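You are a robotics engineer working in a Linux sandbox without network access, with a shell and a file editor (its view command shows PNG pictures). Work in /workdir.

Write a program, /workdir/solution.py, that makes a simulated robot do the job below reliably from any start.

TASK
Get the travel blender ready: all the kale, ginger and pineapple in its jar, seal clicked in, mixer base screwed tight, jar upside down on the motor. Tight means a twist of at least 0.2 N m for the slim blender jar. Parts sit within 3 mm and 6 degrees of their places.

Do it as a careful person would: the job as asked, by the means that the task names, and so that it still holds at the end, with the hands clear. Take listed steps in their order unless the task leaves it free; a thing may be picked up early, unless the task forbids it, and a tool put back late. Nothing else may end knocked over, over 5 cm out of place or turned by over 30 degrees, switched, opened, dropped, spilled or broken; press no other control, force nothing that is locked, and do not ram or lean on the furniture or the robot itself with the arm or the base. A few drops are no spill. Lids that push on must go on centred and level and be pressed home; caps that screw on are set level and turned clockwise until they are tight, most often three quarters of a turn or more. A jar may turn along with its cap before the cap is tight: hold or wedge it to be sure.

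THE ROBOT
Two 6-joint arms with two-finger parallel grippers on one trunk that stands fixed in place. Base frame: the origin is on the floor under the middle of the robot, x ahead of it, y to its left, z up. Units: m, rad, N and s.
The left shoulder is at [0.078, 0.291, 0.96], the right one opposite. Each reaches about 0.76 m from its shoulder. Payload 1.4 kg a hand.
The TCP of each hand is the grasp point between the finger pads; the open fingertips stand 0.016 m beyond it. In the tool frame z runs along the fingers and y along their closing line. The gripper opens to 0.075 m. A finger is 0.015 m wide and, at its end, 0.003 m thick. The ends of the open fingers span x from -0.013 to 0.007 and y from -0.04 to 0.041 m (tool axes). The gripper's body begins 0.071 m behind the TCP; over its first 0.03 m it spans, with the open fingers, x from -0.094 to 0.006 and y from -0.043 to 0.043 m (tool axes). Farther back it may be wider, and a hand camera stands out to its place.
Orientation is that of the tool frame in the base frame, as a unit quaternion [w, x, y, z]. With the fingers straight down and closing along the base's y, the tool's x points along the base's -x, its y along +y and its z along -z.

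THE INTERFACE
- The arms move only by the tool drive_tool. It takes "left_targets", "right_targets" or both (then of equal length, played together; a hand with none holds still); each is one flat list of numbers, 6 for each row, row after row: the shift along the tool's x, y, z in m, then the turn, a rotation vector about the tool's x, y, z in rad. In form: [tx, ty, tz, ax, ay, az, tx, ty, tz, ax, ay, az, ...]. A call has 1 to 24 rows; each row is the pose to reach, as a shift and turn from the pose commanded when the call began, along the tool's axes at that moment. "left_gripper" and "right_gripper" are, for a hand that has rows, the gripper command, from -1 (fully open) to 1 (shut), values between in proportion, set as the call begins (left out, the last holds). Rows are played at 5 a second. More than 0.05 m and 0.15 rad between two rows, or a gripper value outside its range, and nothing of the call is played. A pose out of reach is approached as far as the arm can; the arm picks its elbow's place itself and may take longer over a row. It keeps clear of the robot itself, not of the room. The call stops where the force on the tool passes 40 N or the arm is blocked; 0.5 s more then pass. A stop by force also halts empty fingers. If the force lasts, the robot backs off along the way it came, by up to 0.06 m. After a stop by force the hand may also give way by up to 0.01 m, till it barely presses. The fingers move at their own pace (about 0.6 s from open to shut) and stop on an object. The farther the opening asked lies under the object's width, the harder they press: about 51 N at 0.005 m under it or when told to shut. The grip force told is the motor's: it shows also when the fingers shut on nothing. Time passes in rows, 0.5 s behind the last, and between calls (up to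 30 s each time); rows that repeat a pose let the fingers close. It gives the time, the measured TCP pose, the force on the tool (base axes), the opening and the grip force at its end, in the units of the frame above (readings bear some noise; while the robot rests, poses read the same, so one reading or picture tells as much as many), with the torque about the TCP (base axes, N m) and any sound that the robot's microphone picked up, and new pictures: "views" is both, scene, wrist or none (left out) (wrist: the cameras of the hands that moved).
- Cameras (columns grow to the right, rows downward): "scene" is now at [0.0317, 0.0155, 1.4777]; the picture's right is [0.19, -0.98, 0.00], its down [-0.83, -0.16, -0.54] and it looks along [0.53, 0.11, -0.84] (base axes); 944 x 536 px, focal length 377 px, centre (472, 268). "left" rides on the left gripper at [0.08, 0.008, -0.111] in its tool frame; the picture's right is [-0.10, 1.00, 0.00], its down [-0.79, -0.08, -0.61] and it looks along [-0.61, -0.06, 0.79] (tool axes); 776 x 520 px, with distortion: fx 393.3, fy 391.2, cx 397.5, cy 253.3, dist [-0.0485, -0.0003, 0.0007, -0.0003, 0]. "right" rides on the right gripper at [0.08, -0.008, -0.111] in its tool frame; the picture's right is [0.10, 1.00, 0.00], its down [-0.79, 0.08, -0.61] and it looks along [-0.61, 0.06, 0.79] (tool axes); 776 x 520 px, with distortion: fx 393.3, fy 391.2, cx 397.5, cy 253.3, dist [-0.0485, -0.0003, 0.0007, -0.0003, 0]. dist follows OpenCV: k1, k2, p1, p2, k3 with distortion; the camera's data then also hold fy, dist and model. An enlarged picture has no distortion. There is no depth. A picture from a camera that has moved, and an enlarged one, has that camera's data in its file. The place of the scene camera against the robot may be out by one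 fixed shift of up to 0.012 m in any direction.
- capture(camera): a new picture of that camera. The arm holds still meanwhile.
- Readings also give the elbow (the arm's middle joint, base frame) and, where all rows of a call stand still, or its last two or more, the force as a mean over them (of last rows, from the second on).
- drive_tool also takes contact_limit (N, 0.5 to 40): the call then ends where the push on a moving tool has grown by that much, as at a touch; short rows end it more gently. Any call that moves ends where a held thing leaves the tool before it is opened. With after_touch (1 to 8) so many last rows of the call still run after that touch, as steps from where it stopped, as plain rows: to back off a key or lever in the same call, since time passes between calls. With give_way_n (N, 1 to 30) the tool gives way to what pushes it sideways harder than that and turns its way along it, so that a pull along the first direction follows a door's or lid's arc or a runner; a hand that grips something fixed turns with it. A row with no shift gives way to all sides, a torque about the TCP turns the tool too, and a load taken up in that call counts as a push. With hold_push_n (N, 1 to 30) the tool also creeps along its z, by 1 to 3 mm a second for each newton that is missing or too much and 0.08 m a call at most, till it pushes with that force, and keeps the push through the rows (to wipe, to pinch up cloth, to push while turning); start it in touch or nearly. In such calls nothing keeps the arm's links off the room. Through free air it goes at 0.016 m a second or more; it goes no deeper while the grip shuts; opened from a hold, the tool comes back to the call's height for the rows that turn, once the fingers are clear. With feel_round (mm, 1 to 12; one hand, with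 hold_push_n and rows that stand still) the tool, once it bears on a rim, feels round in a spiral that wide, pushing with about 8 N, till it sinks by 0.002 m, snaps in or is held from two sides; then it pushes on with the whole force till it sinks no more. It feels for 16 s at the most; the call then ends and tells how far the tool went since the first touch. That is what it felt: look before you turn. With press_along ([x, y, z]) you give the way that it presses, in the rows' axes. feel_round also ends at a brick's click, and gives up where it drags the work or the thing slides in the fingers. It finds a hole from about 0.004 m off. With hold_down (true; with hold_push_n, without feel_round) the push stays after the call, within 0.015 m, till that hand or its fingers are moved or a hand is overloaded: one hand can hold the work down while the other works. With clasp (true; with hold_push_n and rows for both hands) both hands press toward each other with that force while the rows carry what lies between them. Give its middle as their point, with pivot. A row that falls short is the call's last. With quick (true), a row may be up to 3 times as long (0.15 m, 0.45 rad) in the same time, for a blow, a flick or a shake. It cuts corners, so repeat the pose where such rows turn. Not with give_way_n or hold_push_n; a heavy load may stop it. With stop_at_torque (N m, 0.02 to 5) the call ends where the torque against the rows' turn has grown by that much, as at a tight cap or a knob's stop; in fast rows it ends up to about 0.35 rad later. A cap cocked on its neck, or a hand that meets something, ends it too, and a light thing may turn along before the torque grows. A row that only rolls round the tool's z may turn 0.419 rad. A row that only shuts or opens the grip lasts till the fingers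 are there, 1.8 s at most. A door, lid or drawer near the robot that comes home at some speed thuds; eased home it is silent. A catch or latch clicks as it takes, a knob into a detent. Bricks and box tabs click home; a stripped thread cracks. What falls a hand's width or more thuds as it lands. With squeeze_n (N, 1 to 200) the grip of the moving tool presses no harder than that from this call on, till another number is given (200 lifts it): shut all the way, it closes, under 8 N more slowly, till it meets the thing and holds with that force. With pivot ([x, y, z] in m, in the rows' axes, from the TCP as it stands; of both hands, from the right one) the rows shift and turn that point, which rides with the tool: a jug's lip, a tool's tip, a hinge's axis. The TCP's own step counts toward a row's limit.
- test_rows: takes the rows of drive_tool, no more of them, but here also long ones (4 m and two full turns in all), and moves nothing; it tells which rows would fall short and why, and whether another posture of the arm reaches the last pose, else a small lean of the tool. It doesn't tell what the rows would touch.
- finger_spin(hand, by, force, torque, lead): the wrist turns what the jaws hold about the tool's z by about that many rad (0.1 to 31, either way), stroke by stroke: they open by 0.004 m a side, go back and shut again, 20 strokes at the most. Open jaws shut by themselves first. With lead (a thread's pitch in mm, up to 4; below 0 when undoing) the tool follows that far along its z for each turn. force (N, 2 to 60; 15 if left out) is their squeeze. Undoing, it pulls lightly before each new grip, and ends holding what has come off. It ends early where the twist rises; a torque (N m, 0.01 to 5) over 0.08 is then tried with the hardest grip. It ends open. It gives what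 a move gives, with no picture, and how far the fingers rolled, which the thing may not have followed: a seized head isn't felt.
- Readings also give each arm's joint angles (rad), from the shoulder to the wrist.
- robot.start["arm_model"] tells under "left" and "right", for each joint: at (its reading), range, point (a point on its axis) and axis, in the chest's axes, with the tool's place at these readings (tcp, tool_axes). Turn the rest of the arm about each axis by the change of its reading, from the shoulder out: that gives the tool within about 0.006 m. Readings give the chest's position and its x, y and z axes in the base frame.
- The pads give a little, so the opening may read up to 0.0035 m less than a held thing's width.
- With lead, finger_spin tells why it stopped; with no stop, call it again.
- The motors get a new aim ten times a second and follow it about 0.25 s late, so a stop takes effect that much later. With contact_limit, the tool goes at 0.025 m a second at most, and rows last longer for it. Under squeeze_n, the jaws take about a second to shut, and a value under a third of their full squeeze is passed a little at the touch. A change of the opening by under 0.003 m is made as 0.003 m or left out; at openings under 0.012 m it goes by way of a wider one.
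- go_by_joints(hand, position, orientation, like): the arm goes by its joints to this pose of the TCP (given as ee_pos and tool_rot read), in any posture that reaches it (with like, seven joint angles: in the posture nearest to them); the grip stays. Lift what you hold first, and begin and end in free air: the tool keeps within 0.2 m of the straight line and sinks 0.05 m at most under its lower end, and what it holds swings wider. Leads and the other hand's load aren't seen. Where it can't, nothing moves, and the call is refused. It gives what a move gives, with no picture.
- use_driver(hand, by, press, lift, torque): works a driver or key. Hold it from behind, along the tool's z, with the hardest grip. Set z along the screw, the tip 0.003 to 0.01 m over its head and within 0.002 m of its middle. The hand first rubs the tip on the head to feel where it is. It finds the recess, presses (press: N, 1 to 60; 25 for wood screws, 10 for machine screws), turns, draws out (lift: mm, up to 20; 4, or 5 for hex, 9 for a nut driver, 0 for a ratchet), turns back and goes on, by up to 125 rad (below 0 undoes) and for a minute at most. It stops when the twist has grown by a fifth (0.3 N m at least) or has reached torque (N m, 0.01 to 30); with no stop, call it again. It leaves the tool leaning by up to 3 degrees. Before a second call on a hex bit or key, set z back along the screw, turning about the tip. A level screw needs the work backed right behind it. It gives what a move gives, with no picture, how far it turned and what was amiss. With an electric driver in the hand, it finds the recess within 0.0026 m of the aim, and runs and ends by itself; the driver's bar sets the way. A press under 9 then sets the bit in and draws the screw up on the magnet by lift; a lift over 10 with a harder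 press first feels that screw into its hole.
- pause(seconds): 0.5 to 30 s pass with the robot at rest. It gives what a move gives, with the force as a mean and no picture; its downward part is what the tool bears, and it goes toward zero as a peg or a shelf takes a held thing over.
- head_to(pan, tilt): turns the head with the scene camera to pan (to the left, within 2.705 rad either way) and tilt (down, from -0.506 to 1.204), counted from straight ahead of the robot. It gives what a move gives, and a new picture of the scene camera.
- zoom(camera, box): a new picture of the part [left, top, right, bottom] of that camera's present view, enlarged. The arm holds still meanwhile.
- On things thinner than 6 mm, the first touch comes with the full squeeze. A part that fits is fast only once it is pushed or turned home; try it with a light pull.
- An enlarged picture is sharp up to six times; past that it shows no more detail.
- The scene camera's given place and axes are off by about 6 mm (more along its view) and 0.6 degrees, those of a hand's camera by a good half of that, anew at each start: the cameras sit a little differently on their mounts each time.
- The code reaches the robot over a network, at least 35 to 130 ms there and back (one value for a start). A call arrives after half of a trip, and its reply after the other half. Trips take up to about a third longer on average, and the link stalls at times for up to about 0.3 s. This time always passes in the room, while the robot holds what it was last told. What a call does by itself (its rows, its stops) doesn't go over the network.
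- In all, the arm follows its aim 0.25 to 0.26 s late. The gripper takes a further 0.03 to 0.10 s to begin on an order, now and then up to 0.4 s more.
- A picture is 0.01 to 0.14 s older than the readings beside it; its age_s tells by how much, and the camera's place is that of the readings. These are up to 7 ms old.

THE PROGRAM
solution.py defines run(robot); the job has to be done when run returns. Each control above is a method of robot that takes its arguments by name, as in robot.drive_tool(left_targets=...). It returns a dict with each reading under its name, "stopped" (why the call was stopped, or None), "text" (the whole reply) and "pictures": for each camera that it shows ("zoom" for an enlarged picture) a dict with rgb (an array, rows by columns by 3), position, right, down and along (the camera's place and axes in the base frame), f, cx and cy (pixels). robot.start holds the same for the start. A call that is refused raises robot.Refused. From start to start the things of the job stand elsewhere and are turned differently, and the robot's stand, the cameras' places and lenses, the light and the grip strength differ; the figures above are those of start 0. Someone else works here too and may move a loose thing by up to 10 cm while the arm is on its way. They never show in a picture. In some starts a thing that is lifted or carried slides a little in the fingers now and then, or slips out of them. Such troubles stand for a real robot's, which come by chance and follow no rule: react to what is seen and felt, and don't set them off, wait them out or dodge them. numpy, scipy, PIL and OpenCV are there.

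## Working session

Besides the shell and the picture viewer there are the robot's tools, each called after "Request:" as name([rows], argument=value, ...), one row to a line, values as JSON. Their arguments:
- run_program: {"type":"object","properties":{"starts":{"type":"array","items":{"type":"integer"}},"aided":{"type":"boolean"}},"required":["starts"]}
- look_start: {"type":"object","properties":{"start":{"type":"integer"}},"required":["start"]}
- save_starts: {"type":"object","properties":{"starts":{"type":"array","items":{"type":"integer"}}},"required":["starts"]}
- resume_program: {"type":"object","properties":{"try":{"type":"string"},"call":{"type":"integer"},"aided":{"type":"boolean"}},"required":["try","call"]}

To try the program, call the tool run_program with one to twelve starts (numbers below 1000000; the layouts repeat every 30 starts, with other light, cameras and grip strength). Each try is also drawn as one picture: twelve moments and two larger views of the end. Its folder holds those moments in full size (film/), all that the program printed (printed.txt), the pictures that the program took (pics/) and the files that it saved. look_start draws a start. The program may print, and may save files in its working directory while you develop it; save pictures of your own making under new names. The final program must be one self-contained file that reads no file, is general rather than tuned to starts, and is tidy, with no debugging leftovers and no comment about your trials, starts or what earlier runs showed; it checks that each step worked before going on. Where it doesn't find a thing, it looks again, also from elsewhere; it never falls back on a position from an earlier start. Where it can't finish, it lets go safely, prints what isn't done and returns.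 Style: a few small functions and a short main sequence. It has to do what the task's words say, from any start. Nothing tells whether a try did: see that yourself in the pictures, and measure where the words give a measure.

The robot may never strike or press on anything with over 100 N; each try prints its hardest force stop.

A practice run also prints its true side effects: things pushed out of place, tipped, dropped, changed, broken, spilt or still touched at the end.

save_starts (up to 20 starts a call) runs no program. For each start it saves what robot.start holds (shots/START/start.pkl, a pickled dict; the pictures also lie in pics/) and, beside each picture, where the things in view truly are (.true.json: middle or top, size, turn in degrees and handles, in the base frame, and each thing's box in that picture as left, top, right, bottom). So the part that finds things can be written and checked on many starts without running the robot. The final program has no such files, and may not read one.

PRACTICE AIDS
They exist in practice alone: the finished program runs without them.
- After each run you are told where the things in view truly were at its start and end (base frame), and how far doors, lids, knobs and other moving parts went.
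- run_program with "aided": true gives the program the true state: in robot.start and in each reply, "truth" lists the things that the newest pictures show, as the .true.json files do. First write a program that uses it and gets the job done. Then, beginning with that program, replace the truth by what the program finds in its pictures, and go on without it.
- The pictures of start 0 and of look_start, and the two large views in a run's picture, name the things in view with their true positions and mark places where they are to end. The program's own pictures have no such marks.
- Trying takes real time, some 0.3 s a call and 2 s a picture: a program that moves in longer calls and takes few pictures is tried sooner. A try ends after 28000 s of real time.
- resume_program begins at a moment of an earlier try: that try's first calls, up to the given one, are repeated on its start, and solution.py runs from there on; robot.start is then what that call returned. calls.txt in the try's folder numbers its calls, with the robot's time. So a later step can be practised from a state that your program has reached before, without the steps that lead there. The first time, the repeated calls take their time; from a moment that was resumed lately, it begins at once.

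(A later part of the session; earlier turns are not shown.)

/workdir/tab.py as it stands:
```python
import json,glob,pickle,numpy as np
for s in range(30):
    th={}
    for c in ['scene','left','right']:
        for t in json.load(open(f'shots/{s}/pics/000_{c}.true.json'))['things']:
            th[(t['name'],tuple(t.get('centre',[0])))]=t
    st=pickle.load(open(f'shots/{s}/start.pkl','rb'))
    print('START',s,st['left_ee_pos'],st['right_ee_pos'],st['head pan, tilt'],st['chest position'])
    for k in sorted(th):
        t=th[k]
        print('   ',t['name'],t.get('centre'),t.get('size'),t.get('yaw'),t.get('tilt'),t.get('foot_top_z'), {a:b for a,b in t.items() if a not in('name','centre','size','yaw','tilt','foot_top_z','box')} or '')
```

Request:
run_program(starts=[22], aided=true)

```text
start 22: the program crashed; ended at 0 s after 1 calls; force stops 0; side effects: none; picture: runs/004_start22/film.png
truly, at the start (base frame, m): small mixer base middle [0.371, -0.23, 0.758], turned 64.0 degrees; pineapple cube middle [0.279, 0.018, 0.752], turned -50.0 degrees; pineapple cube middle [0.519, 0.093, 0.752], turned 91.0 degrees; pineapple cube middle [0.497, 0.008, 0.752], turned -43.0 degrees; ginger nub middle [0.329, -0.045, 0.751], turned -70.0 degrees; kale wad middle [0.536, 0.172, 0.752], turned 56.0 degrees; kale wad middle [0.482, 0.269, 0.752], turned -11.0 degrees; kale wad middle [0.354, -0.147, 0.752], turned -8.0 degrees; seal ring middle [0.441, -0.398, 0.757], turned -56.0 degrees; slim blender jar middle [0.52, -0.229, 0.817], turned 65.0 degrees; green mailer right front ear middle [0.261, 0.463, 0.741], turned to -0.0 degrees (shut 90.0, open 0.0); green mailer right wall top middle [0.336, 0.43, 0.741], turned to 0.0 degrees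 (shut 90.0, open 0.0); green mailer right outer wall middle [0.336, 0.457, 0.741], turned to 0.0 degrees (shut 90.0, open 0.0); green mailer right inner wall middle [0.336, 0.403, 0.741], turned to 0.0 degrees (shut 90.0, open 0.0); green mailer right back ear middle [0.411, 0.463, 0.741], turned to 0.0 degrees (shut 90.0, open 0.0); green mailer front wall middle [0.26, 0.57, 0.741], turned to 0.0 degrees (shut 90.0, open 0.0)
truly, at the end (base frame, m): small mixer base middle [0.371, -0.23, 0.758], turned 64.0 degrees; pineapple cube middle [0.279, 0.018, 0.752], turned -50.0 degrees; pineapple cube middle [0.519, 0.093, 0.752], turned 91.0 degrees; pineapple cube middle [0.497, 0.008, 0.752], turned -43.0 degrees; ginger nub middle [0.329, -0.045, 0.751], turned -70.0 degrees; kale wad middle [0.536, 0.172, 0.752], turned 56.0 degrees; kale wad middle [0.482, 0.269, 0.752], turned -11.0 degrees; kale wad middle [0.354, -0.147, 0.752], turned -8.0 degrees; seal ring middle [0.441, -0.398, 0.757], turned -56.0 degrees; slim blender jar middle [0.52, -0.229, 0.817], turned 65.0 degrees; green mailer right front ear middle [0.261, 0.463, 0.741], turned to -0.0 degrees (shut 90.0, open 0.0); green mailer right wall top middle [0.336, 0.43, 0.741], turned to 0.0 degrees (shut 90.0, open 0.0); green mailer right outer wall middle [0.336, 0.457, 0.741], turned to 0.0 degrees (shut 90.0, open 0.0); green mailer right inner wall middle [0.336, 0.403, 0.741], turned to 0.0 degrees (shut 90.0, open 0.0); green mailer right back ear middle [0.411, 0.463, 0.741], turned to 0.0 degrees (shut 90.0, open 0.0); green mailer front wall middle [0.26, 0.57, 0.741], turned to 0.0 degrees (shut 90.0, open 0.0)
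truly, parts that move: green mailer right front ear turns from 90 (shut) to 0 (open) degrees: -0 at the start, -0 to -0 on the way, -0 at the end; green mailer right wall top turns from 90 (shut) to 0 (open) degrees: 0 at the start, 0 to 0 on the way, 0 at the end; green mailer right outer wall turns from 90 (shut) to 0 (open) degrees: 0 at the start, 0 to 0 on the way, 0 at the end; green mailer right inner wall turns from 90 (shut) to 0 (open) degrees: 0 at the start, 0 to 0 on the way, 0 at the end; green mailer right back ear turns from 90 (shut) to 0 (open) degrees: 0 at the start, 0 to 0 on the way, 0 at the end; green mailer front wall turns from 90 (shut) to 0 (open) degrees: 0 at the start, 0 to 0 on the way, 0 at the end
': 0, 'foot_top_z': [0.74, 0.763]}, {'name': 'ginger nub', 'centre': [0.329, -0.045, 0.751], 'size': [0.024, 0.022, 0.023], 'yaw': -70.0, 'tilt': 0, 'foot_top_z': [0.74, 0.763]}, {'name': 'kale wad', 'centre': [0.536, 0.172, 0.752], 'size': [0.023, 0.023, 0.023], 'yaw': 56.0, 'tilt': 0, 'foot_top_z': [0.74, 0.763]}, {'name': 'kale wad', 'centre': [0.482, 0.269, 0.752], 'size': [0.023, 0.023, 0.023], 'yaw': -11.0, 'tilt': 0, 'foot_top_z': [0.74, 0.763]}, {'name': 'kale wad', 'centre': [0.354, -0.147, 0.752], 'size': [0.023, 0.023, 0.023], 'yaw': -8.0, 'tilt': 0, 'foot_top_z': [0.74, 0.763]}, {'name': 'seal ring', 'centre': [0.441, -0.398, 0.757], 'size': [0.054, 0.052, 0.004], 'yaw': -56.0, 'tilt': 0, 'foot_top_z': [0.755, 0.759]}, {'name': 'slim blender jar', 'centre': [0.52, -0.229, 0.817], 'size': [0.06, 0.06, 0.155], 'yaw': 65.0, 'tilt': 180, 'foot_top_z': [0.74, 0.895]}, {'name': 'green mailer right front ear', 'centre': [0.261, 0.463, 0.741], 'handles': [[0.265, 0.445, 0.741]], 'moves': 'turns', 'axis': [-1.0, 0.0, 0.0], 'pivot': [0.259,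 0.485, 0.741], 'now': -0.0, 'shut_open': [90.0, 0.0]}, {'name': 'green mailer right wall top', 'centre': [0.336, 0.43, 0.741], 'moves': 'turns', 'axis': [-1.0, 0.0, 0.0], 'pivot': [0.336, 0.434, 0.741], 'now': 0.0, 'shut_open': [90.0, 0.0]}, {'name': 'green mailer right outer wall', 'centre': [0.336, 0.457, 0.741], 'moves': 'turns', 'axis': [-1.0, 0.0, 0.0], 'pivot': [0.336, 0.482, 0.741], 'now': 0.0, 'shut_open': [90.0, 0.0]}, {'name': 'green mailer right inner wall', 'centre': [0.336, 0.403, 0.741], 'handles': [[0.336, 0.388, 0.741]], 'moves': 'turns', 'axis': [-1.0, 0.0, 0.0], 'pivot': [0.336, 0.427, 0.741], 'now': 0.0, 'shut_open': [90.0, 0.0]}, {'name': 'green mailer right back ear', 'centre': [0.411, 0.463, 0.741], 'handles': [[0.407, 0.445, 0.741]], 'moves': 'turns', 'axis': [-1.0, 0.0, 0.0], 'pivot': [0.413, 0.485, 0.741], 'now': 0.0, 'shut_open': [90.0, 0.0]}, {'name': 'green mailer front wall', 'centre': [0.26, 0.57, 0.741], 'moves': 'turns', 'axis': [0.0, 1.0, 0.0], 'pivot': [0.284, 0.57, 0.741], 'now': 0.0, 'shut_open': [90.0, 0.0]}]
Traceback (most recent call last):
  File "solution.py", line 7, in run
    b=tr[n]['box']; cx=(b[0]+b[2])/2; cy=(b[1]+b[3])/2
      ~~~~~^^^^^^^
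KeyError: 'box'
```

```bash
cd /workdir; ls runs/004_start22 runs/004_start22/*; cat runs/004_start22/calls.txt; cat > solution.py <<'E'
import numpy as np, os
def proj(p,P):
    d=np.array(P)-p['position']; z=d@p['along']
    return p['cx']+p['f']*(d@p['right'])/z, p['cy']+p['f']*(d@p['down'])/z
def run(robot):
    print(os.getcwd(), os.path.exists('/workdir/tab.py'))
    p=robot.start['pictures']['scene']
    robot.zoom(camera='scene',box=[270,0,560,230])
    for P in [[0.441, -0.398, 0.757],[0.371, -0.23, 0.758],[0.52, -0.229, 0.817],[0.477,-0.1,0.8]]:
        cx,cy=proj(p,P)
        h=60 if P[2]>0.79 else 40
        r=robot.zoom(camera='scene',box=[int(cx-h*1.5),int(cy-h),int(cx+h*1.5),int(cy+h)])
        print({k:(v if k!='rgb' else v.shape) for k,v in r['pictures']['zoom'].items()}); 
    print(r['text']); print(r.keys())
E
```

```text
runs/004_start22/calls.txt
runs/004_start22/film.png
runs/004_start22/printed.txt
runs/004_start22/solution.py

runs/004_start22:
calls.txt
film
film.png
pics
printed.txt
solution.py

runs/004_start22/film:
00_0s.png
01_0s.png
02_0s.png
03_0s.png
04_0s.png
05_0s.png
06_0s.png
07_0s.png
08_0s.png
09_0s.png
10_0s.png
11_0s.png

runs/004_start22/pics:
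000_left.json
000_left.png
000_right.json
000_right.png
000_scene.json
000_scene.png
001_zoom.json
001_zoom.png
1 0.1 s zoom
```

Request:
run_program(starts=[22])

```text
start 22: the program ran to its end; ended at 1 s after 5 calls; force stops 0; side effects: none; picture: runs/005_start22/film.png
truly, at the start (base frame, m): small mixer base middle [0.371, -0.23, 0.758], turned 64.0 degrees; pineapple cube middle [0.279, 0.018, 0.752], turned -50.0 degrees; pineapple cube middle [0.519, 0.093, 0.752], turned 91.0 degrees; pineapple cube middle [0.497, 0.008, 0.752], turned -43.0 degrees; ginger nub middle [0.329, -0.045, 0.751], turned -70.0 degrees; kale wad middle [0.536, 0.172, 0.752], turned 56.0 degrees; kale wad middle [0.482, 0.269, 0.752], turned -11.0 degrees; kale wad middle [0.354, -0.147, 0.752], turned -8.0 degrees; seal ring middle [0.441, -0.398, 0.757], turned -56.0 degrees; slim blender jar middle [0.52, -0.229, 0.817], turned 65.0 degrees; green mailer right front ear middle [0.261, 0.463, 0.741], turned to -0.0 degrees (shut 90.0, open 0.0); green mailer right wall top middle [0.336, 0.43, 0.741], turned to 0.0 degrees (shut 90.0, open 0.0); green mailer right outer wall middle [0.336, 0.457, 0.741], turned to 0.0 degrees (shut 90.0, open 0.0); green mailer right inner wall middle [0.336, 0.403, 0.741], turned to 0.0 degrees (shut 90.0, open 0.0); green mailer right back ear middle [0.411, 0.463, 0.741], turned to 0.0 degrees (shut 90.0, open 0.0); green mailer front wall middle [0.26, 0.57, 0.741], turned to 0.0 degrees (shut 90.0, open 0.0)
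truly, at the end (base frame, m): small mixer base middle [0.371, -0.23, 0.758], turned 64.0 degrees; pineapple cube middle [0.279, 0.018, 0.752], turned -50.0 degrees; pineapple cube middle [0.519, 0.093, 0.752], turned 91.0 degrees; pineapple cube middle [0.497, 0.008, 0.752], turned -43.0 degrees; ginger nub middle [0.329, -0.045, 0.751], turned -70.0 degrees; kale wad middle [0.536, 0.172, 0.752], turned 56.0 degrees; kale wad middle [0.482, 0.269, 0.752], turned -11.0 degrees; kale wad middle [0.354, -0.147, 0.752], turned -8.0 degrees; seal ring middle [0.441, -0.398, 0.757], turned -56.0 degrees; slim blender jar middle [0.52, -0.229, 0.817], turned 65.0 degrees; green mailer right front ear middle [0.261, 0.463, 0.741], turned to -0.0 degrees (shut 90.0, open 0.0); green mailer right wall top middle [0.336, 0.43, 0.741], turned to 0.0 degrees (shut 90.0, open 0.0); green mailer right outer wall middle [0.336, 0.457, 0.741], turned to 0.0 degrees (shut 90.0, open 0.0); green mailer right inner wall middle [0.336, 0.403, 0.741], turned to 0.0 degrees (shut 90.0, open 0.0); green mailer right back ear middle [0.411, 0.463, 0.741], turned to 0.0 degrees (shut 90.0, open 0.0); green mailer front wall middle [0.26, 0.57, 0.741], turned to 0.0 degrees (shut 90.0, open 0.0)
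truly, parts that move: green mailer right front ear turns from 90 (shut) to 0 (open) degrees: -0 at the start, -0 to -0 on the way, -0 at the end; green mailer right wall top turns from 90 (shut) to 0 (open) degrees: 0 at the start, 0 to 0 on the way, 0 at the end; green mailer right outer wall turns from 90 (shut) to 0 (open) degrees: 0 at the start, 0 to 0 on the way, 0 at the end; green mailer right inner wall turns from 90 (shut) to 0 (open) degrees: 0 at the start, 0 to 0 on the way, 0 at the end; green mailer right back ear turns from 90 (shut) to 0 (open) degrees: 0 at the start, 0 to 0 on the way, 0 at the end; green mailer front wall turns from 90 (shut) to 0 (open) degrees: 0 at the start, 0 to 0 on the way, 0 at the end
/workdir/runs/005_start22 True
{'position': array([ 0.0291, -0.0059,  1.4738]), 'right': array([-0.0783, -0.9969,  0.    ]), 'down': array([-0.865 ,  0.068 , -0.4972]), 'along': array([ 0.4957, -0.0389, -0.8676]), 'f': 2918.6, 'cx': -767.5, 'cy': 361.8, 'age_s': 0.129, 'rgb': (536, 944, 3)}
{'position': array([ 0.0291, -0.0059,  1.4738]), 'right': array([-0.0783, -0.9969,  0.    ]), 'down': array([-0.865 ,  0.068 , -0.4972]), 'along': array([ 0.4957, -0.0389, -0.8676]), 'f': 2918.6, 'cx': -244.9, 'cy': 107.2, 'age_s': 0.126, 'rgb': (536, 944, 3)}
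{'position': array([ 0.0291, -0.0059,  1.4738]), 'right': array([-0.0783, -0.9969,  0.    ]), 'down': array([-0.865 ,  0.068 , -0.4972]), 'along': array([ 0.4957, -0.0389, -0.8676]), 'f': 1945.7, 'cx': 38.7, 'cy': 540.5, 'age_s': 0.114, 'rgb': (536, 944, 3)}
{'position': array([ 0.0291, -0.0059,  1.4738]), 'right': array([-0.0783, -0.9969,  0.    ]), 'down': array([-0.865 ,  0.068 , -0.4972]), 'along': array([ 0.4957, -0.0389, -0.8676]), 'f': 1945.7, 'cx': 333.5, 'cy': 410.9, 'age_s': 0.134, 'rgb': (536, 944, 3)}
4.47 times; it has an f, cx and cy of its own
dict_keys(['stopped', 'text', '4.47 times; it has an f, cx and cy of its own', 'pictures'])
```

```bash
cd /workdir; cat > mont.py <<'E'
import sys,cv2,numpy as np
def mont(files,out,cols=2,w=800):
    ims=[]
    for f in files:
        im=cv2.imread(f) if isinstance(f,str) else f
        im=cv2.resize(im,(w,int(im.shape[0]*w/im.shape[1])),interpolation=cv2.INTER_AREA if im.shape[1]>w else cv2.INTER_CUBIC)
        if isinstance(f,str): cv2.putText(im,f.split('/')[-1],(5,15),0,0.5,(0,255,255),1)
        ims.append(im)
    h=max(i.shape[0] for i in ims)
    ims=[np.pad(i,((0,h-i.shape[0]),(0,0),(0,0))) for i in ims]
    while len(ims)%cols: ims.append(np.zeros_like(ims[0]))
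    cv2.imwrite(out,np.vstack([np.hstack(ims[i:i+cols]) for i in range(0,len(ims),cols)]))
if __name__=='__main__':
    mont(sys.argv[4:],sys.argv[1],int(sys.argv[2]),int(sys.argv[3]))
E
python3 mont.py pics/a.png 2 800 runs/005_start22/pics/00[2-5]_zoom.png
```

```text
(no output)
```

View /workdir/runs/005_start22/pics/001_zoom.png

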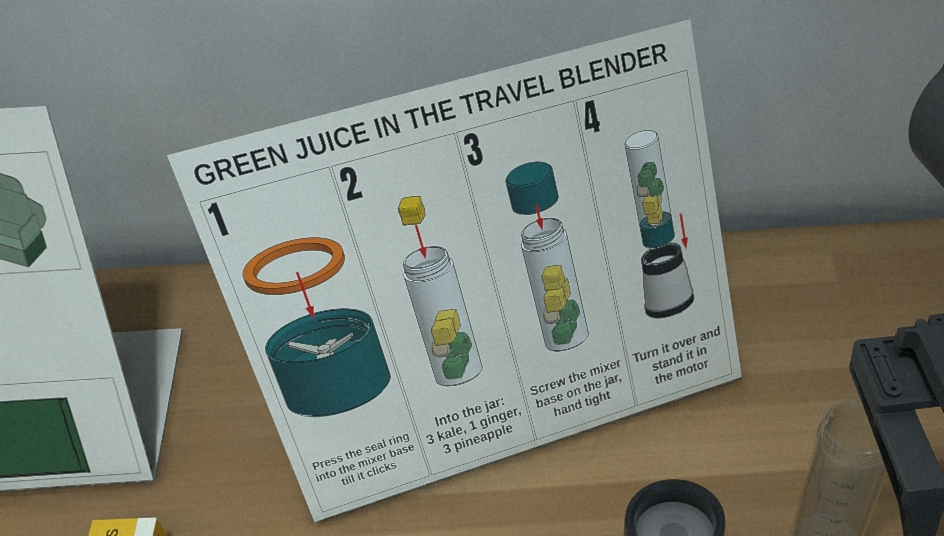

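View /workdir/pics/a.png

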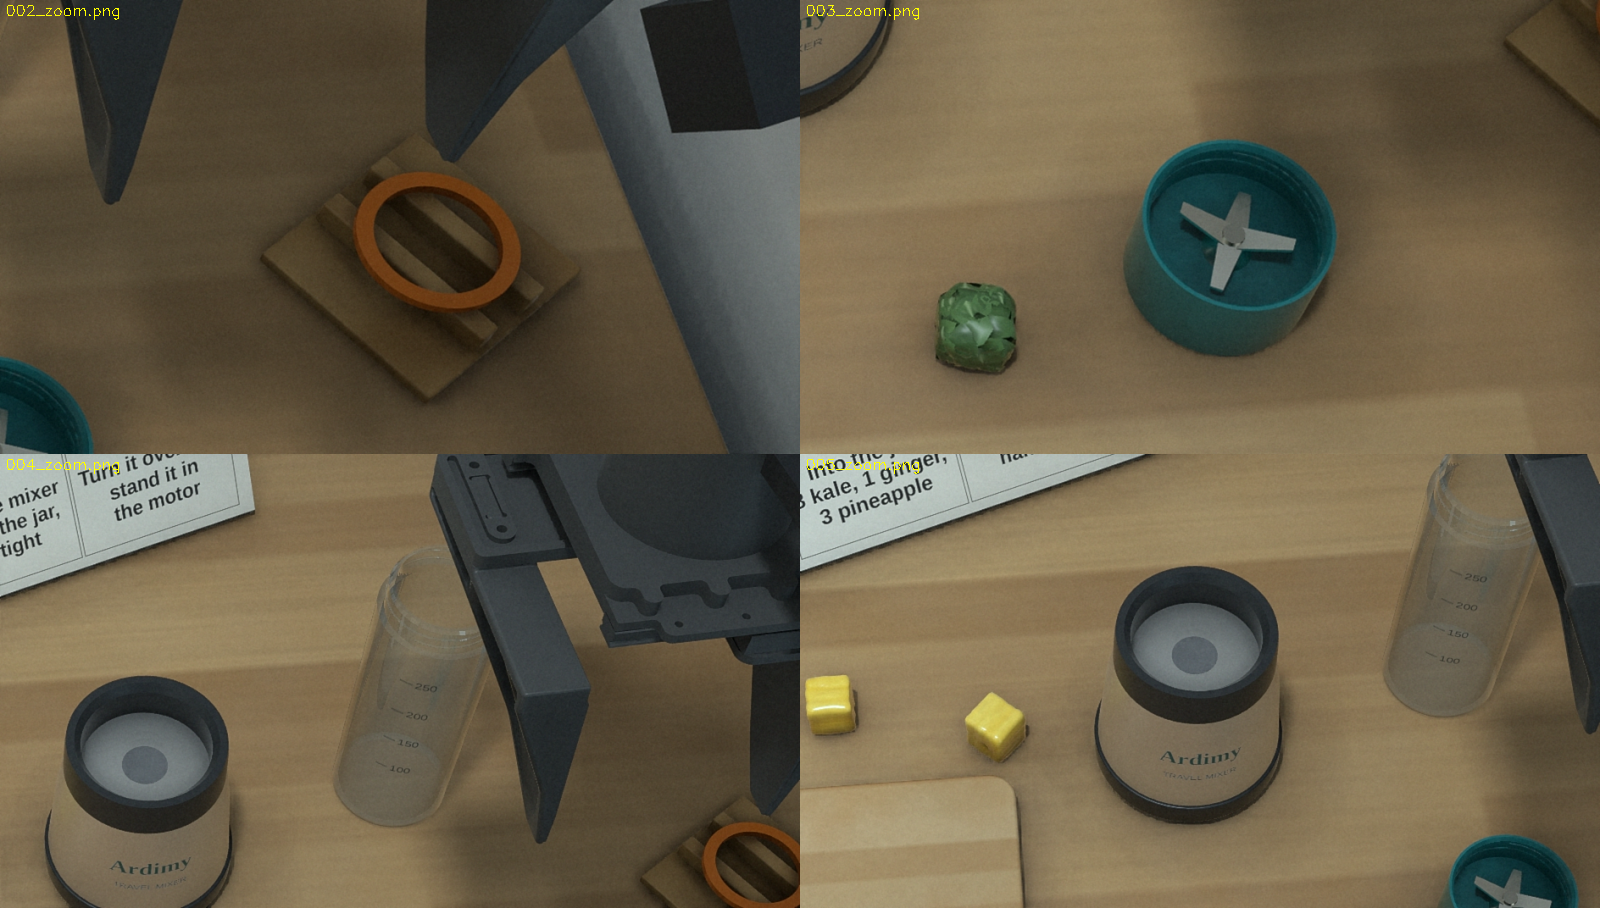

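```bash
cd /workdir; cat > pnp0.py <<'E'
import json,pickle,numpy as np,cv2
from scipy.optimize import least_squares
from scipy.spatial.transform import Rotation as Ro
np.set_printoptions(precision=1,suppress=True,linewidth=200)
def proj(c,P,dR=np.zeros(3),dp=np.zeros(3)):
    R=Ro.from_rotvec(dR).as_matrix()@np.array([c['right'],c['down'],c['along']]).T
    X=(np.array(P)-np.array(c['position'])-dp)@R
    x=X[:,:2]/X[:,2:]
    if 'dist' in c:
        r2=(x**2).sum(1,keepdims=True); x=x*(1+c['dist'][0]*r2+c['dist'][1]*r2**2)
    return x*[c['f'],c.get('fy',c['f'])]+[c['cx'],c['cy']]
for cam in ['left','right','scene']:
  for s in range(30):
    st=pickle.load(open(f'shots/{s}/start.pkl','rb'))
    c=st['pictures'][cam]; H,W=c['rgb'].shape[:2]
    th=[t for t in json.load(open(f'shots/{s}/pics/000_{cam}.true.json'))['things'] if t['name'].split()[0] in('kale','pineapple') or t['name'] in('ginger nub','small mixer base','seal ring')]
    th=[t for t in th if t['box'][0]>2 and t['box'][1]>2 and t['box'][2]<W-2 and t['box'][3]<H-2]
    if len(th)<5: continue
    P=[t['centre'] for t in th]; uv=np.array([[(t['box'][0]+t['box'][2])/2,(t['box'][1]+t['box'][3])/2] for t in th])
    f=lambda x: np.r_[(proj(c,P,x[:3],x[3:])-uv).ravel(),x[3:]/0.03]
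    r=least_squares(f,np.zeros(6),loss='soft_l1',f_scale=1)
    tip=''
    if cam!='scene':
        tcp=np.array(st[cam+'_ee_pos']); tip=(Ro.from_rotvec(r.x[:3]).apply(tcp-c['position'])+c['position']+r.x[3:]-tcp)*1000
    print(cam,s,len(th),'rot',np.degrees(r.x[:3]),'cam',r.x[3:]*1000,'tcp',tip,'med res %.1f'%np.median(abs(r.fun)), 'f',c['f'],c['cx'],c['cy'],c.get('dist',[0])[0])
E
python3 pnp0.py
```

```text
Traceback (most recent call last):
  File "/workdir/pnp0.py", line 17, in <module>
    th=[t for t in th if t['box'][0]>2 and t['box'][1]>2 and t['box'][2]<W-2 and t['box'][3]<H-2]
                         ~^^^^^^^
KeyError: 'box'
```

```bash
cd /workdir; sed -i "s/if t\['box'\]\[0\]>2/if 'box' in t and t['box'][0]>2/" pnp0.py; python3 pnp0.py
```

```text
left 0 8 rot [ 1.  -2.   0.3] cam [-0.5  2.1 -8.2] tcp [ 3.4  4.3 -5.3] med res 0.3 f 393.3 397.5 253.3 -0.0485
left 1 8 rot [-0.3 -1.5  2.9] cam [-5.1 -9.7  0.5] tcp [-1.9 -6.2  2.7] med res 0.3 f 393.3 397.5 253.3 -0.0485
left 2 7 rot [0.2 2.3 1.5] cam [ 3.3 -1.2 -0.2] tcp [-1.   1.3 -3.4] med res 0.5 f 393.3 397.5 253.3 -0.0485
left 3 8 rot [ 0.1 -1.6 -0.1] cam [ 0.3  0.4 -8.5] tcp [ 3.4  0.4 -6.2] med res 0.3 f 393.3 397.5 253.3 -0.0485
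left 4 7 rot [ 1.2 -2.4 -0.9] cam [ -1.9 -10.8  -3.1] tcp [ 2.5 -9.8  0.2] med res 0.3 f 393.3 397.5 253.3 -0.0485
left 5 6 rot [ 2.2 -2.2  1.4] cam [-4.4 -5.4 -5.8] tcp [-0.2  0.8 -2.9] med res 0.1 f 393.3 397.5 253.3 -0.0485
left 6 8 rot [ 0.6 -5.2 -0.8] cam [-10.2  -8.6 -16.7] tcp [-0.5 -8.6 -9.1] med res 0.5 f 393.3 397.5 253.3 -0.0485
left 7 8 rot [-1.8 -4.7  4.2] cam [-17.4 -10.9  -8.3] tcp [-8.1 -8.1 -1.2] med res 0.4 f 393.3 397.5 253.3 -0.0485
left 8 5 rot [-1.   0.6 -2.7] cam [5.8 7.4 1.8] tcp [4.1 1.8 1.2] med res 0.1 f 393.3 397.5 253.3 -0.0485
left 9 7 rot [-0.8 -0.6 -3.2] cam [-3.1  6.8 -1.8] tcp [-2.6  0.7 -0.9] med res 0.2 f 393.3 397.5 253.3 -0.0485
left 10 5 rot [-1.2  4.1  4.6] cam [8.5 3.3 7.3] tcp [0.9 7.1 2. ] med res 0.2 f 393.3 397.5 253.3 -0.0485
left 11 7 rot [-2.3 -2.   1.9] cam [-12.2  -2.2  -9.3] tcp [-8.2 -3.9 -6.2] med res 0.5 f 393.3 397.5 253.3 -0.0485
left 12 8 rot [ 1.9 -0.1  0.8] cam [-11.5 -13.7   8. ] tcp [-11.2  -8.8   7.9] med res 0.4 f 393.3 397.5 253.3 -0.0485
left 13 6 rot [1.5 2.2 0.2] cam [ 6.9  2.8 -0.1] tcp [ 2.6  6.  -3.3] med res 0.2 f 393.3 397.5 253.3 -0.0485
left 14 9 rot [1.5 2.9 1. ] cam [2.6 3.5 9.5] tcp [-3.   7.7  5.4] med res 0.5 f 393.3 397.5 253.3 -0.0485
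left 15 6 rot [-0.1  0.6 -0.7] cam [-3.9  2.4  2.3] tcp [-5.1  1.1  1.5] med res 0.2 f 393.3 397.5 253.3 -0.0485
left 16 6 rot [0.9 1.4 0.6] cam [11.7  0.  -5.9] tcp [ 9.   2.7 -7.9] med res 0.3 f 393.3 397.5 253.3 -0.0485
left 17 8 rot [-0.9 -1.4 -1.4] cam [-9.2  0.7  0.7] tcp [-6.8 -3.   2.9] med res 0.5 f 393.3 397.5 253.3 -0.0485
left 18 5 rot [ 1.2 -1.6 -1.3] cam [-4.  -3.6 -3.1] tcp [-1.2 -3.3 -1. ] med res 0.1 f 393.3 397.5 253.3 -0.0485
left 19 9 rot [ 3.4 -0.7  2.4] cam [ -0.7 -10.5  -2.5] tcp [ 0.8 -0.6 -1.6] med res 0.4 f 393.3 397.5 253.3 -0.0485
left 20 5 rot [-0.3  2.3  0.2] cam [ 4.4  4.5 -0.1] tcp [-0.   4.2 -3.2] med res 0.1 f 393.3 397.5 253.3 -0.0485
left 21 7 rot [ 0.3 -2.1 -0.9] cam [-9.3 -3.1 -3. ] tcp [-5.4 -3.8  0. ] med res 0.1 f 393.3 397.5 253.3 -0.0485
left 23 9 rot [-1.8  2.8 -1.1] cam [10.2  4.   0.3] tcp [ 4.5 -1.  -3.1] med res 0.1 f 393.3 397.5 253.3 -0.0485
left 24 5 rot [-1.   3.1  4.2] cam [21.8  3.1  0.8] tcp [16.3  6.8 -3.2] med res 0.4 f 393.3 397.5 253.3 -0.0485
left 25 6 rot [ 2.2 -3.  -0.3] cam [  0.3 -10.6  -8.1] tcp [ 5.8 -6.8 -4. ] med res 0.4 f 393.3 397.5 253.3 -0.0485
left 26 6 rot [ 0.3  0.4 -2.2] cam [-0.7  1.9  5.9] tcp [-1.8 -0.5  5.4] med res 0.2 f 393.3 397.5 253.3 -0.0485
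left 27 8 rot [0.6 0.5 1.4] cam [ 1.  -1.8 -9.4] tcp [  0.1   1.3 -10.2] med res 0.3 f 393.3 397.5 253.3 -0.0485
left 28 7 rot [ 0.6 -4.4 -2.2] cam [-12.6 -10.   -7.3] tcp [ -4.7 -12.   -1. ] med res 0.6 f 393.3 397.5 253.3 -0.0485
left 29 7 rot [-1.8 -2.5  3. ] cam [-15.7 -10.5  -8.8] tcp [-10.4  -9.5  -4.9] med res 0.3 f 393.3 397.5 253.3 -0.0485
right 0 8 rot [ 2.9 -4.3  0.5] cam [-13.9   2.5  -5.5] tcp [-5.9  8.7  1.4] med res 0.2 f 393.3 397.5 253.3 -0.0485
right 1 9 rot [ 1.9 -2.6  0.2] cam [-3.6  3.3  0. ] tcp [1.3 7.1 4.2] med res 0.4 f 393.3 397.5 253.3 -0.0485
right 2 7 rot [ 1.   1.8 -1.2] cam [-0.4  0.5  3.6] tcp [-3.9  0.8  1.2] med res 0.5 f 393.3 397.5 253.3 -0.0485
right 4 8 rot [ 3.5 -2.8 -0. ] cam [-10.2   3.5  -5.1] tcp [-4.8 10.  -0.3] med res 0.3 f 393.3 397.5 253.3 -0.0485
right 6 7 rot [-1.4 -0.4  0.1] cam [ 0.2 -2.1  2.2] tcp [ 1.1 -4.7  2.6] med res 0.4 f 393.3 397.5 253.3 -0.0485
right 7 7 rot [-3.1 -0.3  0.1] cam [-1.  -1.6  2.2] tcp [-0.4 -7.6  2.5] med res 0.1 f 393.3 397.5 253.3 -0.0485
right 8 7 rot [-2.   0.5  0.1] cam [-1.  -2.5  0.1] tcp [-1.9 -6.2 -0.8] med res 0.3 f 393.3 397.5 253.3 -0.0485
right 9 7 rot [ 2.8 -2.1 -2.6] cam [-6.1  6.4 -9.6] tcp [-1.7  8.2 -6.2] med res 0.2 f 393.3 397.5 253.3 -0.0485
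right 10 7 rot [-3.1  1.   0.6] cam [ 1.2 -4.8  2.4] tcp [ -0.9 -10.1   0.6] med res 0.2 f 393.3 397.5 253.3 -0.0485
right 11 8 rot [ 0.9 -1.7 -2.2] cam [-11.9   8.    2.8] tcp [-8.3  6.5  5.3] med res 0.3 f 393.3 397.5 253.3 -0.0485
right 13 8 rot [-0.9 -1.2  2.7] cam [-8.9 -3.8 -9. ] tcp [-6.9 -1.8 -7.4] med res 0.4 f 393.3 397.5 253.3 -0.0485
right 14 8 rot [-2.2 -1.6 -1.3] cam [-2.4  9.5 -4.1] tcp [ 0.8  3.4 -2. ] med res 0.2 f 393.3 397.5 253.3 -0.0485
right 15 7 rot [-1.5  0.8 -4.4] cam [ 2.3  3.9 -2.1] tcp [ 1.  -5.1 -3.3] med res 0.2 f 393.3 397.5 253.3 -0.0485
right 16 5 rot [-2.7  5.3  1. ] cam [ 30.  -32.6  93.4] tcp [ 19.2 -36.7  86.2] med res 0.7 f 393.3 397.5 253.3 -0.0485
right 17 7 rot [-2.3  2.5 -5.1] cam [ 3.7 -0.2  6.2] tcp [ -1.  -11.6   2.7] med res 0.6 f 393.3 397.5 253.3 -0.0485
right 18 6 rot [ 0.5 -1.3  4.8] cam [ 4.7 -6.5 -2. ] tcp [6.4 1.3 0. ] med res 0.5 f 393.3 397.5 253.3 -0.0485
right 19 5 rot [ 1.2 -1.3  4.2] cam [  0.7   8.2 -23.4] tcp [  2.3  16.5 -21.3] med res 0.3 f 393.3 397.5 253.3 -0.0485
right 21 8 rot [ 3.9 -2.  -1.6] cam [-12.7  -0.2  -2.2] tcp [-8.5  4.8  1.4] med res 0.2 f 393.3 397.5 253.3 -0.0485
right 22 8 rot [-0.6  5.3  3.6] cam [ 12.8 -11.6   6.8] tcp [ 1.7 -8.3 -0.1] med res 0.3 f 393.3 397.5 253.3 -0.0485
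right 23 8 rot [ 0.4  4.7 -2. ] cam [11.7 -7.4  2.1] tcp [ 2.6 -9.4 -4.5] med res 0.4 f 393.3 397.5 253.3 -0.0485
right 27 8 rot [ 0.1 -0.8  1.2] cam [-4.7 -4.3  0.6] tcp [-3.4 -2.4  1.7] med res 0.2 f 393.3 397.5 253.3 -0.0485
right 28 5 rot [-3.2  4.  -0.5] cam [14.7  1.8 30.2] tcp [ 6.8 -5.2 24.4] med res 0.3 f 393.3 397.5 253.3 -0.0485
right 29 6 rot [-1.3  1.4 -0.5] cam [ 0.2 -4.9 -1.9] tcp [-2.6 -8.  -4. ] med res 0.2 f 393.3 397.5 253.3 -0.0485
scene 0 9 rot [ 0.5 -0.  -0.8] cam [ -0.8   2.3 -11.1] tcp  med res 0.3 f 377.0 472.0 268.0 0
scene 1 7 rot [-0.8  0.2 -0.2] cam [8.3 7.1 5.9] tcp  med res 0.3 f 437.7 472.0 268.0 0
scene 2 7 rot [-0.5 -0.2  0.1] cam [-2.7  7.6  1.9] tcp  med res 0.2 f 327.8 472.0 268.0 0
scene 3 9 rot [ 0.1  0.1 -0.1] cam [ 1.4 -6.4  4. ] tcp  med res 0.2 f 395.3 472.0 268.0 0
scene 4 9 rot [ 0.4  0.1 -0.2] cam [-2.8  1.1 -6.3] tcp  med res 0.3 f 391.2 472.0 268.0 0
scene 5 8 rot [ 0.9  0.4 -0.1] cam [ 3.3 -1.   0.6] tcp  med res 0.2 f 354.0 472.0 268.0 0
scene 6 6 rot [-0.2  0.7  0.2] cam [-2.4 -0.9  0.6] tcp  med res 0.2 f 325.3 472.0 268.0 0
scene 7 7 rot [-0.8 -0.3 -0.2] cam [-6.7  2.8  0.6] tcp  med res 0.2 f 359.3 472.0 268.0 0
scene 8 8 rot [0.5 0.3 0.5] cam [-1.9 -6.1 -5.8] tcp  med res 0.2 f 326.6 472.0 268.0 0
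scene 9 8 rot [-0.7  0.9 -0.1] cam [-5.1  4.2  9.7] tcp  med res 0.2 f 324.5 472.0 268.0 0
scene 10 9 rot [-0.3  0.5  0. ] cam [-6.4 -4.6 -0.4] tcp  med res 0.2 f 324.3 472.0 268.0 0
scene 11 7 rot [-0.3  0.2 -0.3] cam [ -0.4   6.2 -11.6] tcp  med res 0.1 f 385.0 472.0 268.0 0
scene 12 9 rot [ 0.4 -0.5 -0.1] cam [-10.3  -5.5  -3.3] tcp  med res 0.1 f 437.4 472.0 268.0 0
scene 13 8 rot [-0.2 -0.1 -0.4] cam [ -5.4   7.4 -24.6] tcp  med res 0.1 f 356.2 472.0 268.0 0
scene 14 9 rot [-0.1 -0.6  0.2] cam [ -4.   -3.7 -10.5] tcp  med res 0.3 f 395.8 472.0 268.0 0
scene 15 8 rot [ 0.9 -0.4  0.2] cam [  3.3 -15.7  -3.5] tcp  med res 0.2 f 426.3 472.0 268.0 0
scene 16 8 rot [ 1.3  0.1 -0.3] cam [-10.3  -0.8  -3.2] tcp  med res 0.1 f 355.5 472.0 268.0 0
scene 17 8 rot [-0.1 -0.   0.2] cam [ 8.   1.8 -3.8] tcp  med res 0.3 f 344.1 472.0 268.0 0
scene 18 7 rot [ 0.  -0.4 -0.2] cam [-19.5   9.2  -3.7] tcp  med res 0.3 f 359.0 472.0 268.0 0
scene 19 7 rot [-0.1 -1.1 -0.3] cam [-4.2 -6.6 -8.9] tcp  med res 0.1 f 331.0 472.0 268.0 0
scene 20 9 rot [-0.3 -0.7 -0.1] cam [ 1.4  5.1 -4.4] tcp  med res 0.2 f 335.4 472.0 268.0 0
scene 21 8 rot [-0.5 -0.5 -0.2] cam [ -6.4   4.1 -13.4] tcp  med res 0.4 f 338.5 472.0 268.0 0
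scene 22 9 rot [ 0.4 -0.2 -0. ] cam [ 8.9  0.4 -6.2] tcp  med res 0.1 f 435.6 472.0 268.0 0
scene 23 9 rot [0.7 0.6 0.3] cam [ 6.5 -5.6 -1.1] tcp  med res 0.1 f 378.8 472.0 268.0 0
scene 24 9 rot [-0.8 -0.4 -0.1] cam [-8.   0.4 -8.5] tcp  med res 0.2 f 343.2 472.0 268.0 0
scene 25 8 rot [-0.4 -0.   0.1] cam [  2.2   3.8 -16.8] tcp  med res 0.1 f 339.7 472.0 268.0 0
scene 26 9 rot [-0.6  0.   0.2] cam [ 5.8  2.  -9.8] tcp  med res 0.1 f 393.2 472.0 268.0 0
scene 27 7 rot [-0.6 -0.2 -0.5] cam [ 2.5 -4.5  7.9] tcp  med res 0.3 f 327.1 472.0 268.0 0
scene 28 8 rot [-0.4  1.   0.4] cam [17.4 12.   3. ] tcp  med res 0.5 f 402.0 472.0 268.0 0
scene 29 7 rot [ 0.7 -1.3  0.2] cam [-12.8  -6.2 -19.3] tcp  med res 0.3 f 331.7 472.0 268.0 0
```

```bash
mkdir -p /workdir/dev; cd /workdir/dev; cat > kin.py <<'E'
import numpy as np
from scipy.spatial.transform import Rotation

UP = np.array([0.0, 0.0, 1.0])
SIDE = {"left": 1.0, "right": -1.0}
UPPER_ARM, FOREARM, FOREARM_BEND, WRIST_LINK = 0.264, 0.2522, 0.2402, 0.0739
WRIST_IN_TOOL = np.array([-0.0441, 0.0, -0.1663])
LOW = np.array([-2.583, -1.536, 0.035, -1.536, 0.035, -2.059])
HIGH = np.array([3.019, 2.059, 3.054, 1.536, 3.107, 2.059])


def unit(v):
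    v = np.asarray(v, float)
    return v / np.linalg.norm(v, axis=-1, keepdims=True)


def rot(v):
    return Rotation.from_rotvec(v).as_matrix()


def rotvec(R):
    return Rotation.from_matrix(R).as_rotvec()


def pose(R, p):
    T = np.eye(4)
    T[:3, :3], T[:3, 3] = R, p
    return T


def apply(T, P):
    return np.asarray(P) @ T[:3, :3].T + T[:3, 3]


def aim(heading, slant, roll=0.0):
    """Tool axes: fingers `slant` from straight down toward `heading`, rolled about themselves."""
    return rot(UP * heading) @ rot([0, np.pi - slant, 0]) @ rot(UP * roll)


def chain(hand, q):
    """Shoulder, elbow, the two wrist joints, and the tool's pose."""
    s = SIDE[hand]
    yaw = rot(UP * -s * q[0])
    along = lambda a: yaw @ [np.sin(a), 0, np.cos(a)]
    shoulder = np.array([0.06, 0.3 * s, 0.96]) + yaw @ [0.02, 0, 0]
    elbow = shoulder + UPPER_ARM * along(q[1])
    bend = elbow + FOREARM * along(q[1] + q[2] - FOREARM_BEND)
    wrist = bend + WRIST_LINK * along(q[1] + q[2] + q[3])
    R = yaw @ rot([0, q[1] + q[2] + q[3], 0]) @ rot([-s * (q[4] - np.pi / 2), 0, 0]) @ rot([0, 0, -s * q[5]])
    return np.array([shoulder, elbow, bend, wrist]), pose(R, wrist - R @ WRIST_IN_TOOL)


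def joints(hand, T):
    """Joint angles for a tool pose, and how far they are from the nearest limit (below 0: out of reach)."""
    s = SIDE[hand]
    R = T[:3, :3]
    wrist = T[:3, 3] + R @ WRIST_IN_TOOL - [0.06, 0.3 * s, 0.96]
    heading = np.arctan2(wrist[1], wrist[0])
    R = rot(UP * -heading) @ R
    pitch = np.arctan2(R[0, 2], R[2, 2]) % (2 * np.pi)
    swing = np.arcsin(np.clip(R[1, 2], -1, 1))
    roll = np.arctan2(R[1, 0], R[1, 1])
    x = np.hypot(wrist[0], wrist[1]) - 0.02 - WRIST_LINK * np.sin(pitch)
    z = wrist[2] - WRIST_LINK * np.cos(pitch)
    c = (x * x + z * z - UPPER_ARM ** 2 - FOREARM ** 2) / (2 * UPPER_ARM * FOREARM)
    elbow = np.arccos(np.clip(c, -1, 1))
    lift = np.arctan2(x, z) - np.arctan2(FOREARM * np.sin(elbow), UPPER_ARM + FOREARM * np.cos(elbow))
    q = np.array([-s * heading, lift, elbow + FOREARM_BEND, pitch - lift - elbow - FOREARM_BEND, np.pi / 2 + s * swing, -s * roll])
    return q, min((q - LOW).min(), (HIGH - q).min(), 3 * (0.99 - c))
E
cat > t_kin.py <<'E'
from kin import *
import pickle
np.set_printoptions(precision=4,suppress=True,linewidth=200)
for s in [0,3,13,20]:
    st=pickle.load(open(f'../shots/{s}/start.pkl','rb'))
    for h in SIDE:
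        m=st['arm_model'][h]; at=np.array(m['at'])
        for k in range(2):
            q7=at+np.random.randn(7)*0.4*k; q7[2]=0
            T=pose(np.array(m['tool_axes']).T,np.array(m['tcp'])+[0,0,.96])
            for j in range(6,-1,-1):
                R=rot(np.array(m['axis'][j])*(q7[j]-at[j])); p=np.array(m['point'][j])+[0,0,.96]
                T=pose(R,p-R@p)@T
            q=np.delete(q7,2); T2=chain(h,q)[1]
            print(s,h,T2[:3,3]-T[:3,3],rotvec(T2[:3,:3].T@T[:3,:3]),joints(h,T2)[0]-q)
E
python3 t_kin.py
```

```text
0 left [-0.0001  0.0001  0.0001] [ 0.0001  0.     -0.0001] [-0.  0. -0.  0.  0. -0.]
0 left [-0.0001  0.0001  0.    ] [ 0.0001 -0.     -0.0001] [ 0.  0. -0.  0.  0. -0.]
0 right [-0.0002 -0.0001  0.0001] [-0.0001 -0.     -0.    ] [ 0. -0.  0. -0.  0.  0.]
0 right [-0.0001 -0.      0.    ] [-0.0001 -0.0001 -0.    ] [ 0.  0. -0.  0.  0. -0.]
3 left [-0.0001 -0.0001  0.0001] [-0.     -0.     -0.0001] [-0.  0.  0. -0.  0. -0.]
3 left [-0.0001 -0.0001  0.0001] [-0.     -0.     -0.0001] [ 0. -0.  0. -0.  0.  0.]
3 right [-0.0001  0.      0.0001] [-0.0001  0.      0.    ] [ 0.  0. -0.  0.  0.  0.]
3 right [-0.0001 -0.      0.    ] [-0.  0.  0.] [-0.  0. -0.  0.  0. -0.]
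13 left [-0.0001  0.0001  0.0001] [0.0001 0.0001 0.    ] [ 0. -0.  0. -0.  0.  0.]
13 left [-0.0001  0.0001  0.0001] [0.0001 0.0001 0.    ] [ 0.  0. -0.  0.  0.  0.]
13 right [-0.0002  0.      0.0001] [ 0.0001 -0.     -0.    ] [ 0. -0.  0.  0.  0.  0.]
13 right [-0.     -0.0001  0.0001] [ 0.  0. -0.] [-0. -0.  0.  0.  0.  0.]
20 left [-0.0001  0.0001  0.0001] [ 0.     -0.      0.0001] [ 0.  0. -0.  0.  0.  0.]
20 left [-0.0001  0.0001  0.0001] [ 0.     -0.0001  0.0001] [ 0.  0.  0. -0.  0.  0.]
20 right [-0.0001  0.0001  0.0001] [-0.0001 -0.0001 -0.    ] [ 0. -0. -0.  0.  0. -0.]
20 right [-0.0002 -0.      0.0001] [-0.0001  0.     -0.    ] [ 0. -0.  0.  0.  0.  0.]
```

```bash
cd /workdir/dev; cat > basic.py <<'E'
from kin import *
import pickle
np.set_printoptions(precision=4,suppress=True,linewidth=200)
class Bot:
    def __init__(s,robot):
        s.robot=robot; s.r=dict(robot.start); s.log=[]
    def take(s,r):
        s.r.update(r); return r
    def T(s,h):
        w,x,y,z=s.r[h+'_tool_rot']
        return chain(h,s.q(h))[1]
    def q(s,h): return np.delete(np.array(s.r[h+'_joint angles']),2)
    def rows(s,h,Ts,**k):
        T0=np.linalg.inv(s.T(h)); out=[]
        for T in Ts:
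            D=T0@T; out+=list(D[:3,3])+list(rotvec(D[:3,:3]))
        return s.take(s.robot.drive_tool(**{h+'_targets':[float(v) for v in out]},**k))
    def gojoint(s,h,T,**k):
        q1,m=joints(h,T); assert m>0,(m,q1)
        while True:
            q0=s.q(h); n=1
            while True:
                Ts=[chain(h,q0+(q1-q0)*i/n)[1] for i in range(n+1)]
                if all(np.linalg.norm(a[:3,3]-b[:3,3])<0.04 and np.linalg.norm(rotvec(a[:3,:3].T@b[:3,:3]))<0.13 for a,b in zip(Ts,Ts[1:])): break
                n+=1
            r=s.rows(h,Ts[1:25],**k)
            if n<=24 or r['stopped']: return r
    def err(s,h,T):
        M=s.T(h); return (M[:3,3]-T[:3,3])*1000, np.degrees(rotvec(M[:3,:3]@T[:3,:3].T))
E
cat > ../solution.py <<'E'
import sys; sys.path.insert(0,'/workdir/dev')
from basic import *
CAM={'left':(np.array([0.08,0.008,-0.111]),unit([-0.61,-0.06,0.79])),'right':(np.array([0.08,-0.008,-0.111]),unit([-0.61,0.06,0.79]))}
def run(robot):
    b=Bot(robot); rng=np.random.default_rng(1)
    for h in SIDE:
        r=b.gojoint(h,pose(aim(0.5*SIDE[h],0),[0.24,0.40*SIDE[h],1.05])); print(r['text'])
    r=robot.capture(camera='scene')
    data=[]
    for h in SIDE:
        n=0
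        while n<22:
            q=np.array([rng.uniform(0,1.3),rng.uniform(-.5,1.2),rng.uniform(0.6,2.2),rng.uniform(-.5,1.5),rng.uniform(.3,2.8),rng.uniform(-1.9,1.9)])
            P,T=chain(h,q); c=apply(T,CAM[h][0]); d=T[:3,:3]@CAM[h][1]
            if d[2]>-0.55 or not 0.96<T[2,3]<1.05 or c[2]<0.96 or P[2:,2].min()<1.0 or T[0,3]<0.25 or T[0,3]>0.55 or T[1,3]*SIDE[h]<-0.1 or T[1,3]>0.25 or T[1,3]<-0.25: continue
            g=c+d*(0.75-c[2])/d[2]
            if np.linalg.norm(g[:2]-[0.41,0.02])>0.06: continue
            q0=b.q(h)
            if min(min(apply(chain(h,q0+(q-q0)*t)[1],[[0,0,0],[0.09,0,-.11],[-.09,0,-.07]])[:,2]) for t in np.linspace(0,1,15))<0.93: continue
            n+=1
            r=b.gojoint(h,T); e=b.err(h,T); t=r['time']
            r=b.rows(h,[T]); e2=b.err(h,T)
            r=b.rows(h,[T],views='wrist'); e3=b.err(h,T)
            print(h,n,t,r['stopped'],b.q(h),*[np.round(x,1) for x in e+e2+e3],r[h+'_force'])
            data.append((h,r))
        b.gojoint(h,pose(aim(0.5*SIDE[h],0),[0.24,0.40*SIDE[h],1.05]))
    pickle.dump(data,open('data.pkl','wb'))
E
```

```text
(no output)
```

Request:
run_program(starts=[0], aided=true)

```text
start 0: the program crashed; ended at 0 s after 0 calls; force stops 0; side effects: none; picture: runs/006_start0/film.png
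truly, at the start (base frame, m): small mixer base middle [0.503, -0.086, 0.758], turned 124.0 degrees; pineapple cube middle [0.374, 0.366, 0.752], turned 120.0 degrees; pineapple cube middle [0.477, 0.26, 0.752], turned 31.0 degrees; pineapple cube middle [0.412, -0.046, 0.752], turned 93.0 degrees; ginger nub middle [0.382, 0.032, 0.751], turned -90.0 degrees; kale wad middle [0.469, 0.066, 0.752], turned 38.0 degrees; kale wad middle [0.346, -0.004, 0.752], turned 98.0 degrees; kale wad middle [0.294, 0.064, 0.752], turned 127.0 degrees; seal ring middle [0.714, -0.105, 0.757], turned -28.0 degrees; slim blender jar middle [0.678, 0.04, 0.817], turned 115.0 degrees; small chopping board middle [0.339, 0.219, 0.746], turned -45.0 degrees; travel blender motor middle [0.548, 0.138, 0.791], turned -45.0 degrees; ginger shot pack middle [0.244, 0.477, 0.758], turned 43.0 degrees
truly, at the end (base frame, m): small mixer base middle [0.503, -0.086, 0.758], turned 124.0 degrees; pineapple cube middle [0.374, 0.366, 0.752], turned 120.0 degrees; pineapple cube middle [0.477, 0.26, 0.752], turned 31.0 degrees; pineapple cube middle [0.412, -0.046, 0.752], turned 93.0 degrees; ginger nub middle [0.382, 0.032, 0.751], turned -90.0 degrees; kale wad middle [0.469, 0.066, 0.752], turned 38.0 degrees; kale wad middle [0.346, -0.004, 0.752], turned 98.0 degrees; kale wad middle [0.294, 0.064, 0.752], turned 127.0 degrees; seal ring middle [0.714, -0.105, 0.757], turned -28.0 degrees; slim blender jar middle [0.678, 0.04, 0.817], turned 115.0 degrees; small chopping board middle [0.339, 0.219, 0.746], turned -45.0 degrees; travel blender motor middle [0.548, 0.138, 0.791], turned -45.0 degrees; ginger shot pack middle [0.244, 0.477, 0.758], turned 43.0 degrees
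Traceback (most recent call last):
  File "solution.py", line 7, in run
    r=b.gojoint(h,pose(aim(0.5*SIDE[h],0),[0.24,0.40*SIDE[h],1.05])); print(r['text'])
  File "/workdir/dev/basic.py", line 19, in gojoint
    q1,m=joints(h,T); assert m>0,(m,q1)
                             ^^^
AssertionError: (np.float64(-0.0615664804819136), array([-0.5058, -0.0502,  1.5943,  1.5976,  1.5708, -0.0058]))
```

```bash
cd /workdir; sed -i 's/aim(0.5\*SIDE\[h\],0)/aim(0.5*SIDE[h],0.3)/; s/0.24,0.40\*SIDE/0.28,0.42*SIDE/' solution.py; cd dev; python3 -c "
from kin import *
print(joints('left',pose(aim(.5,.3),[.28,.42,1.05])))"
```

```text
(array([-4.99327909e-01, -1.52435673e-01,  1.67571361e+00,  1.31831478e+00,
        1.57099494e+00,  6.42073272e-04]), np.float64(0.21768522410511282))
```

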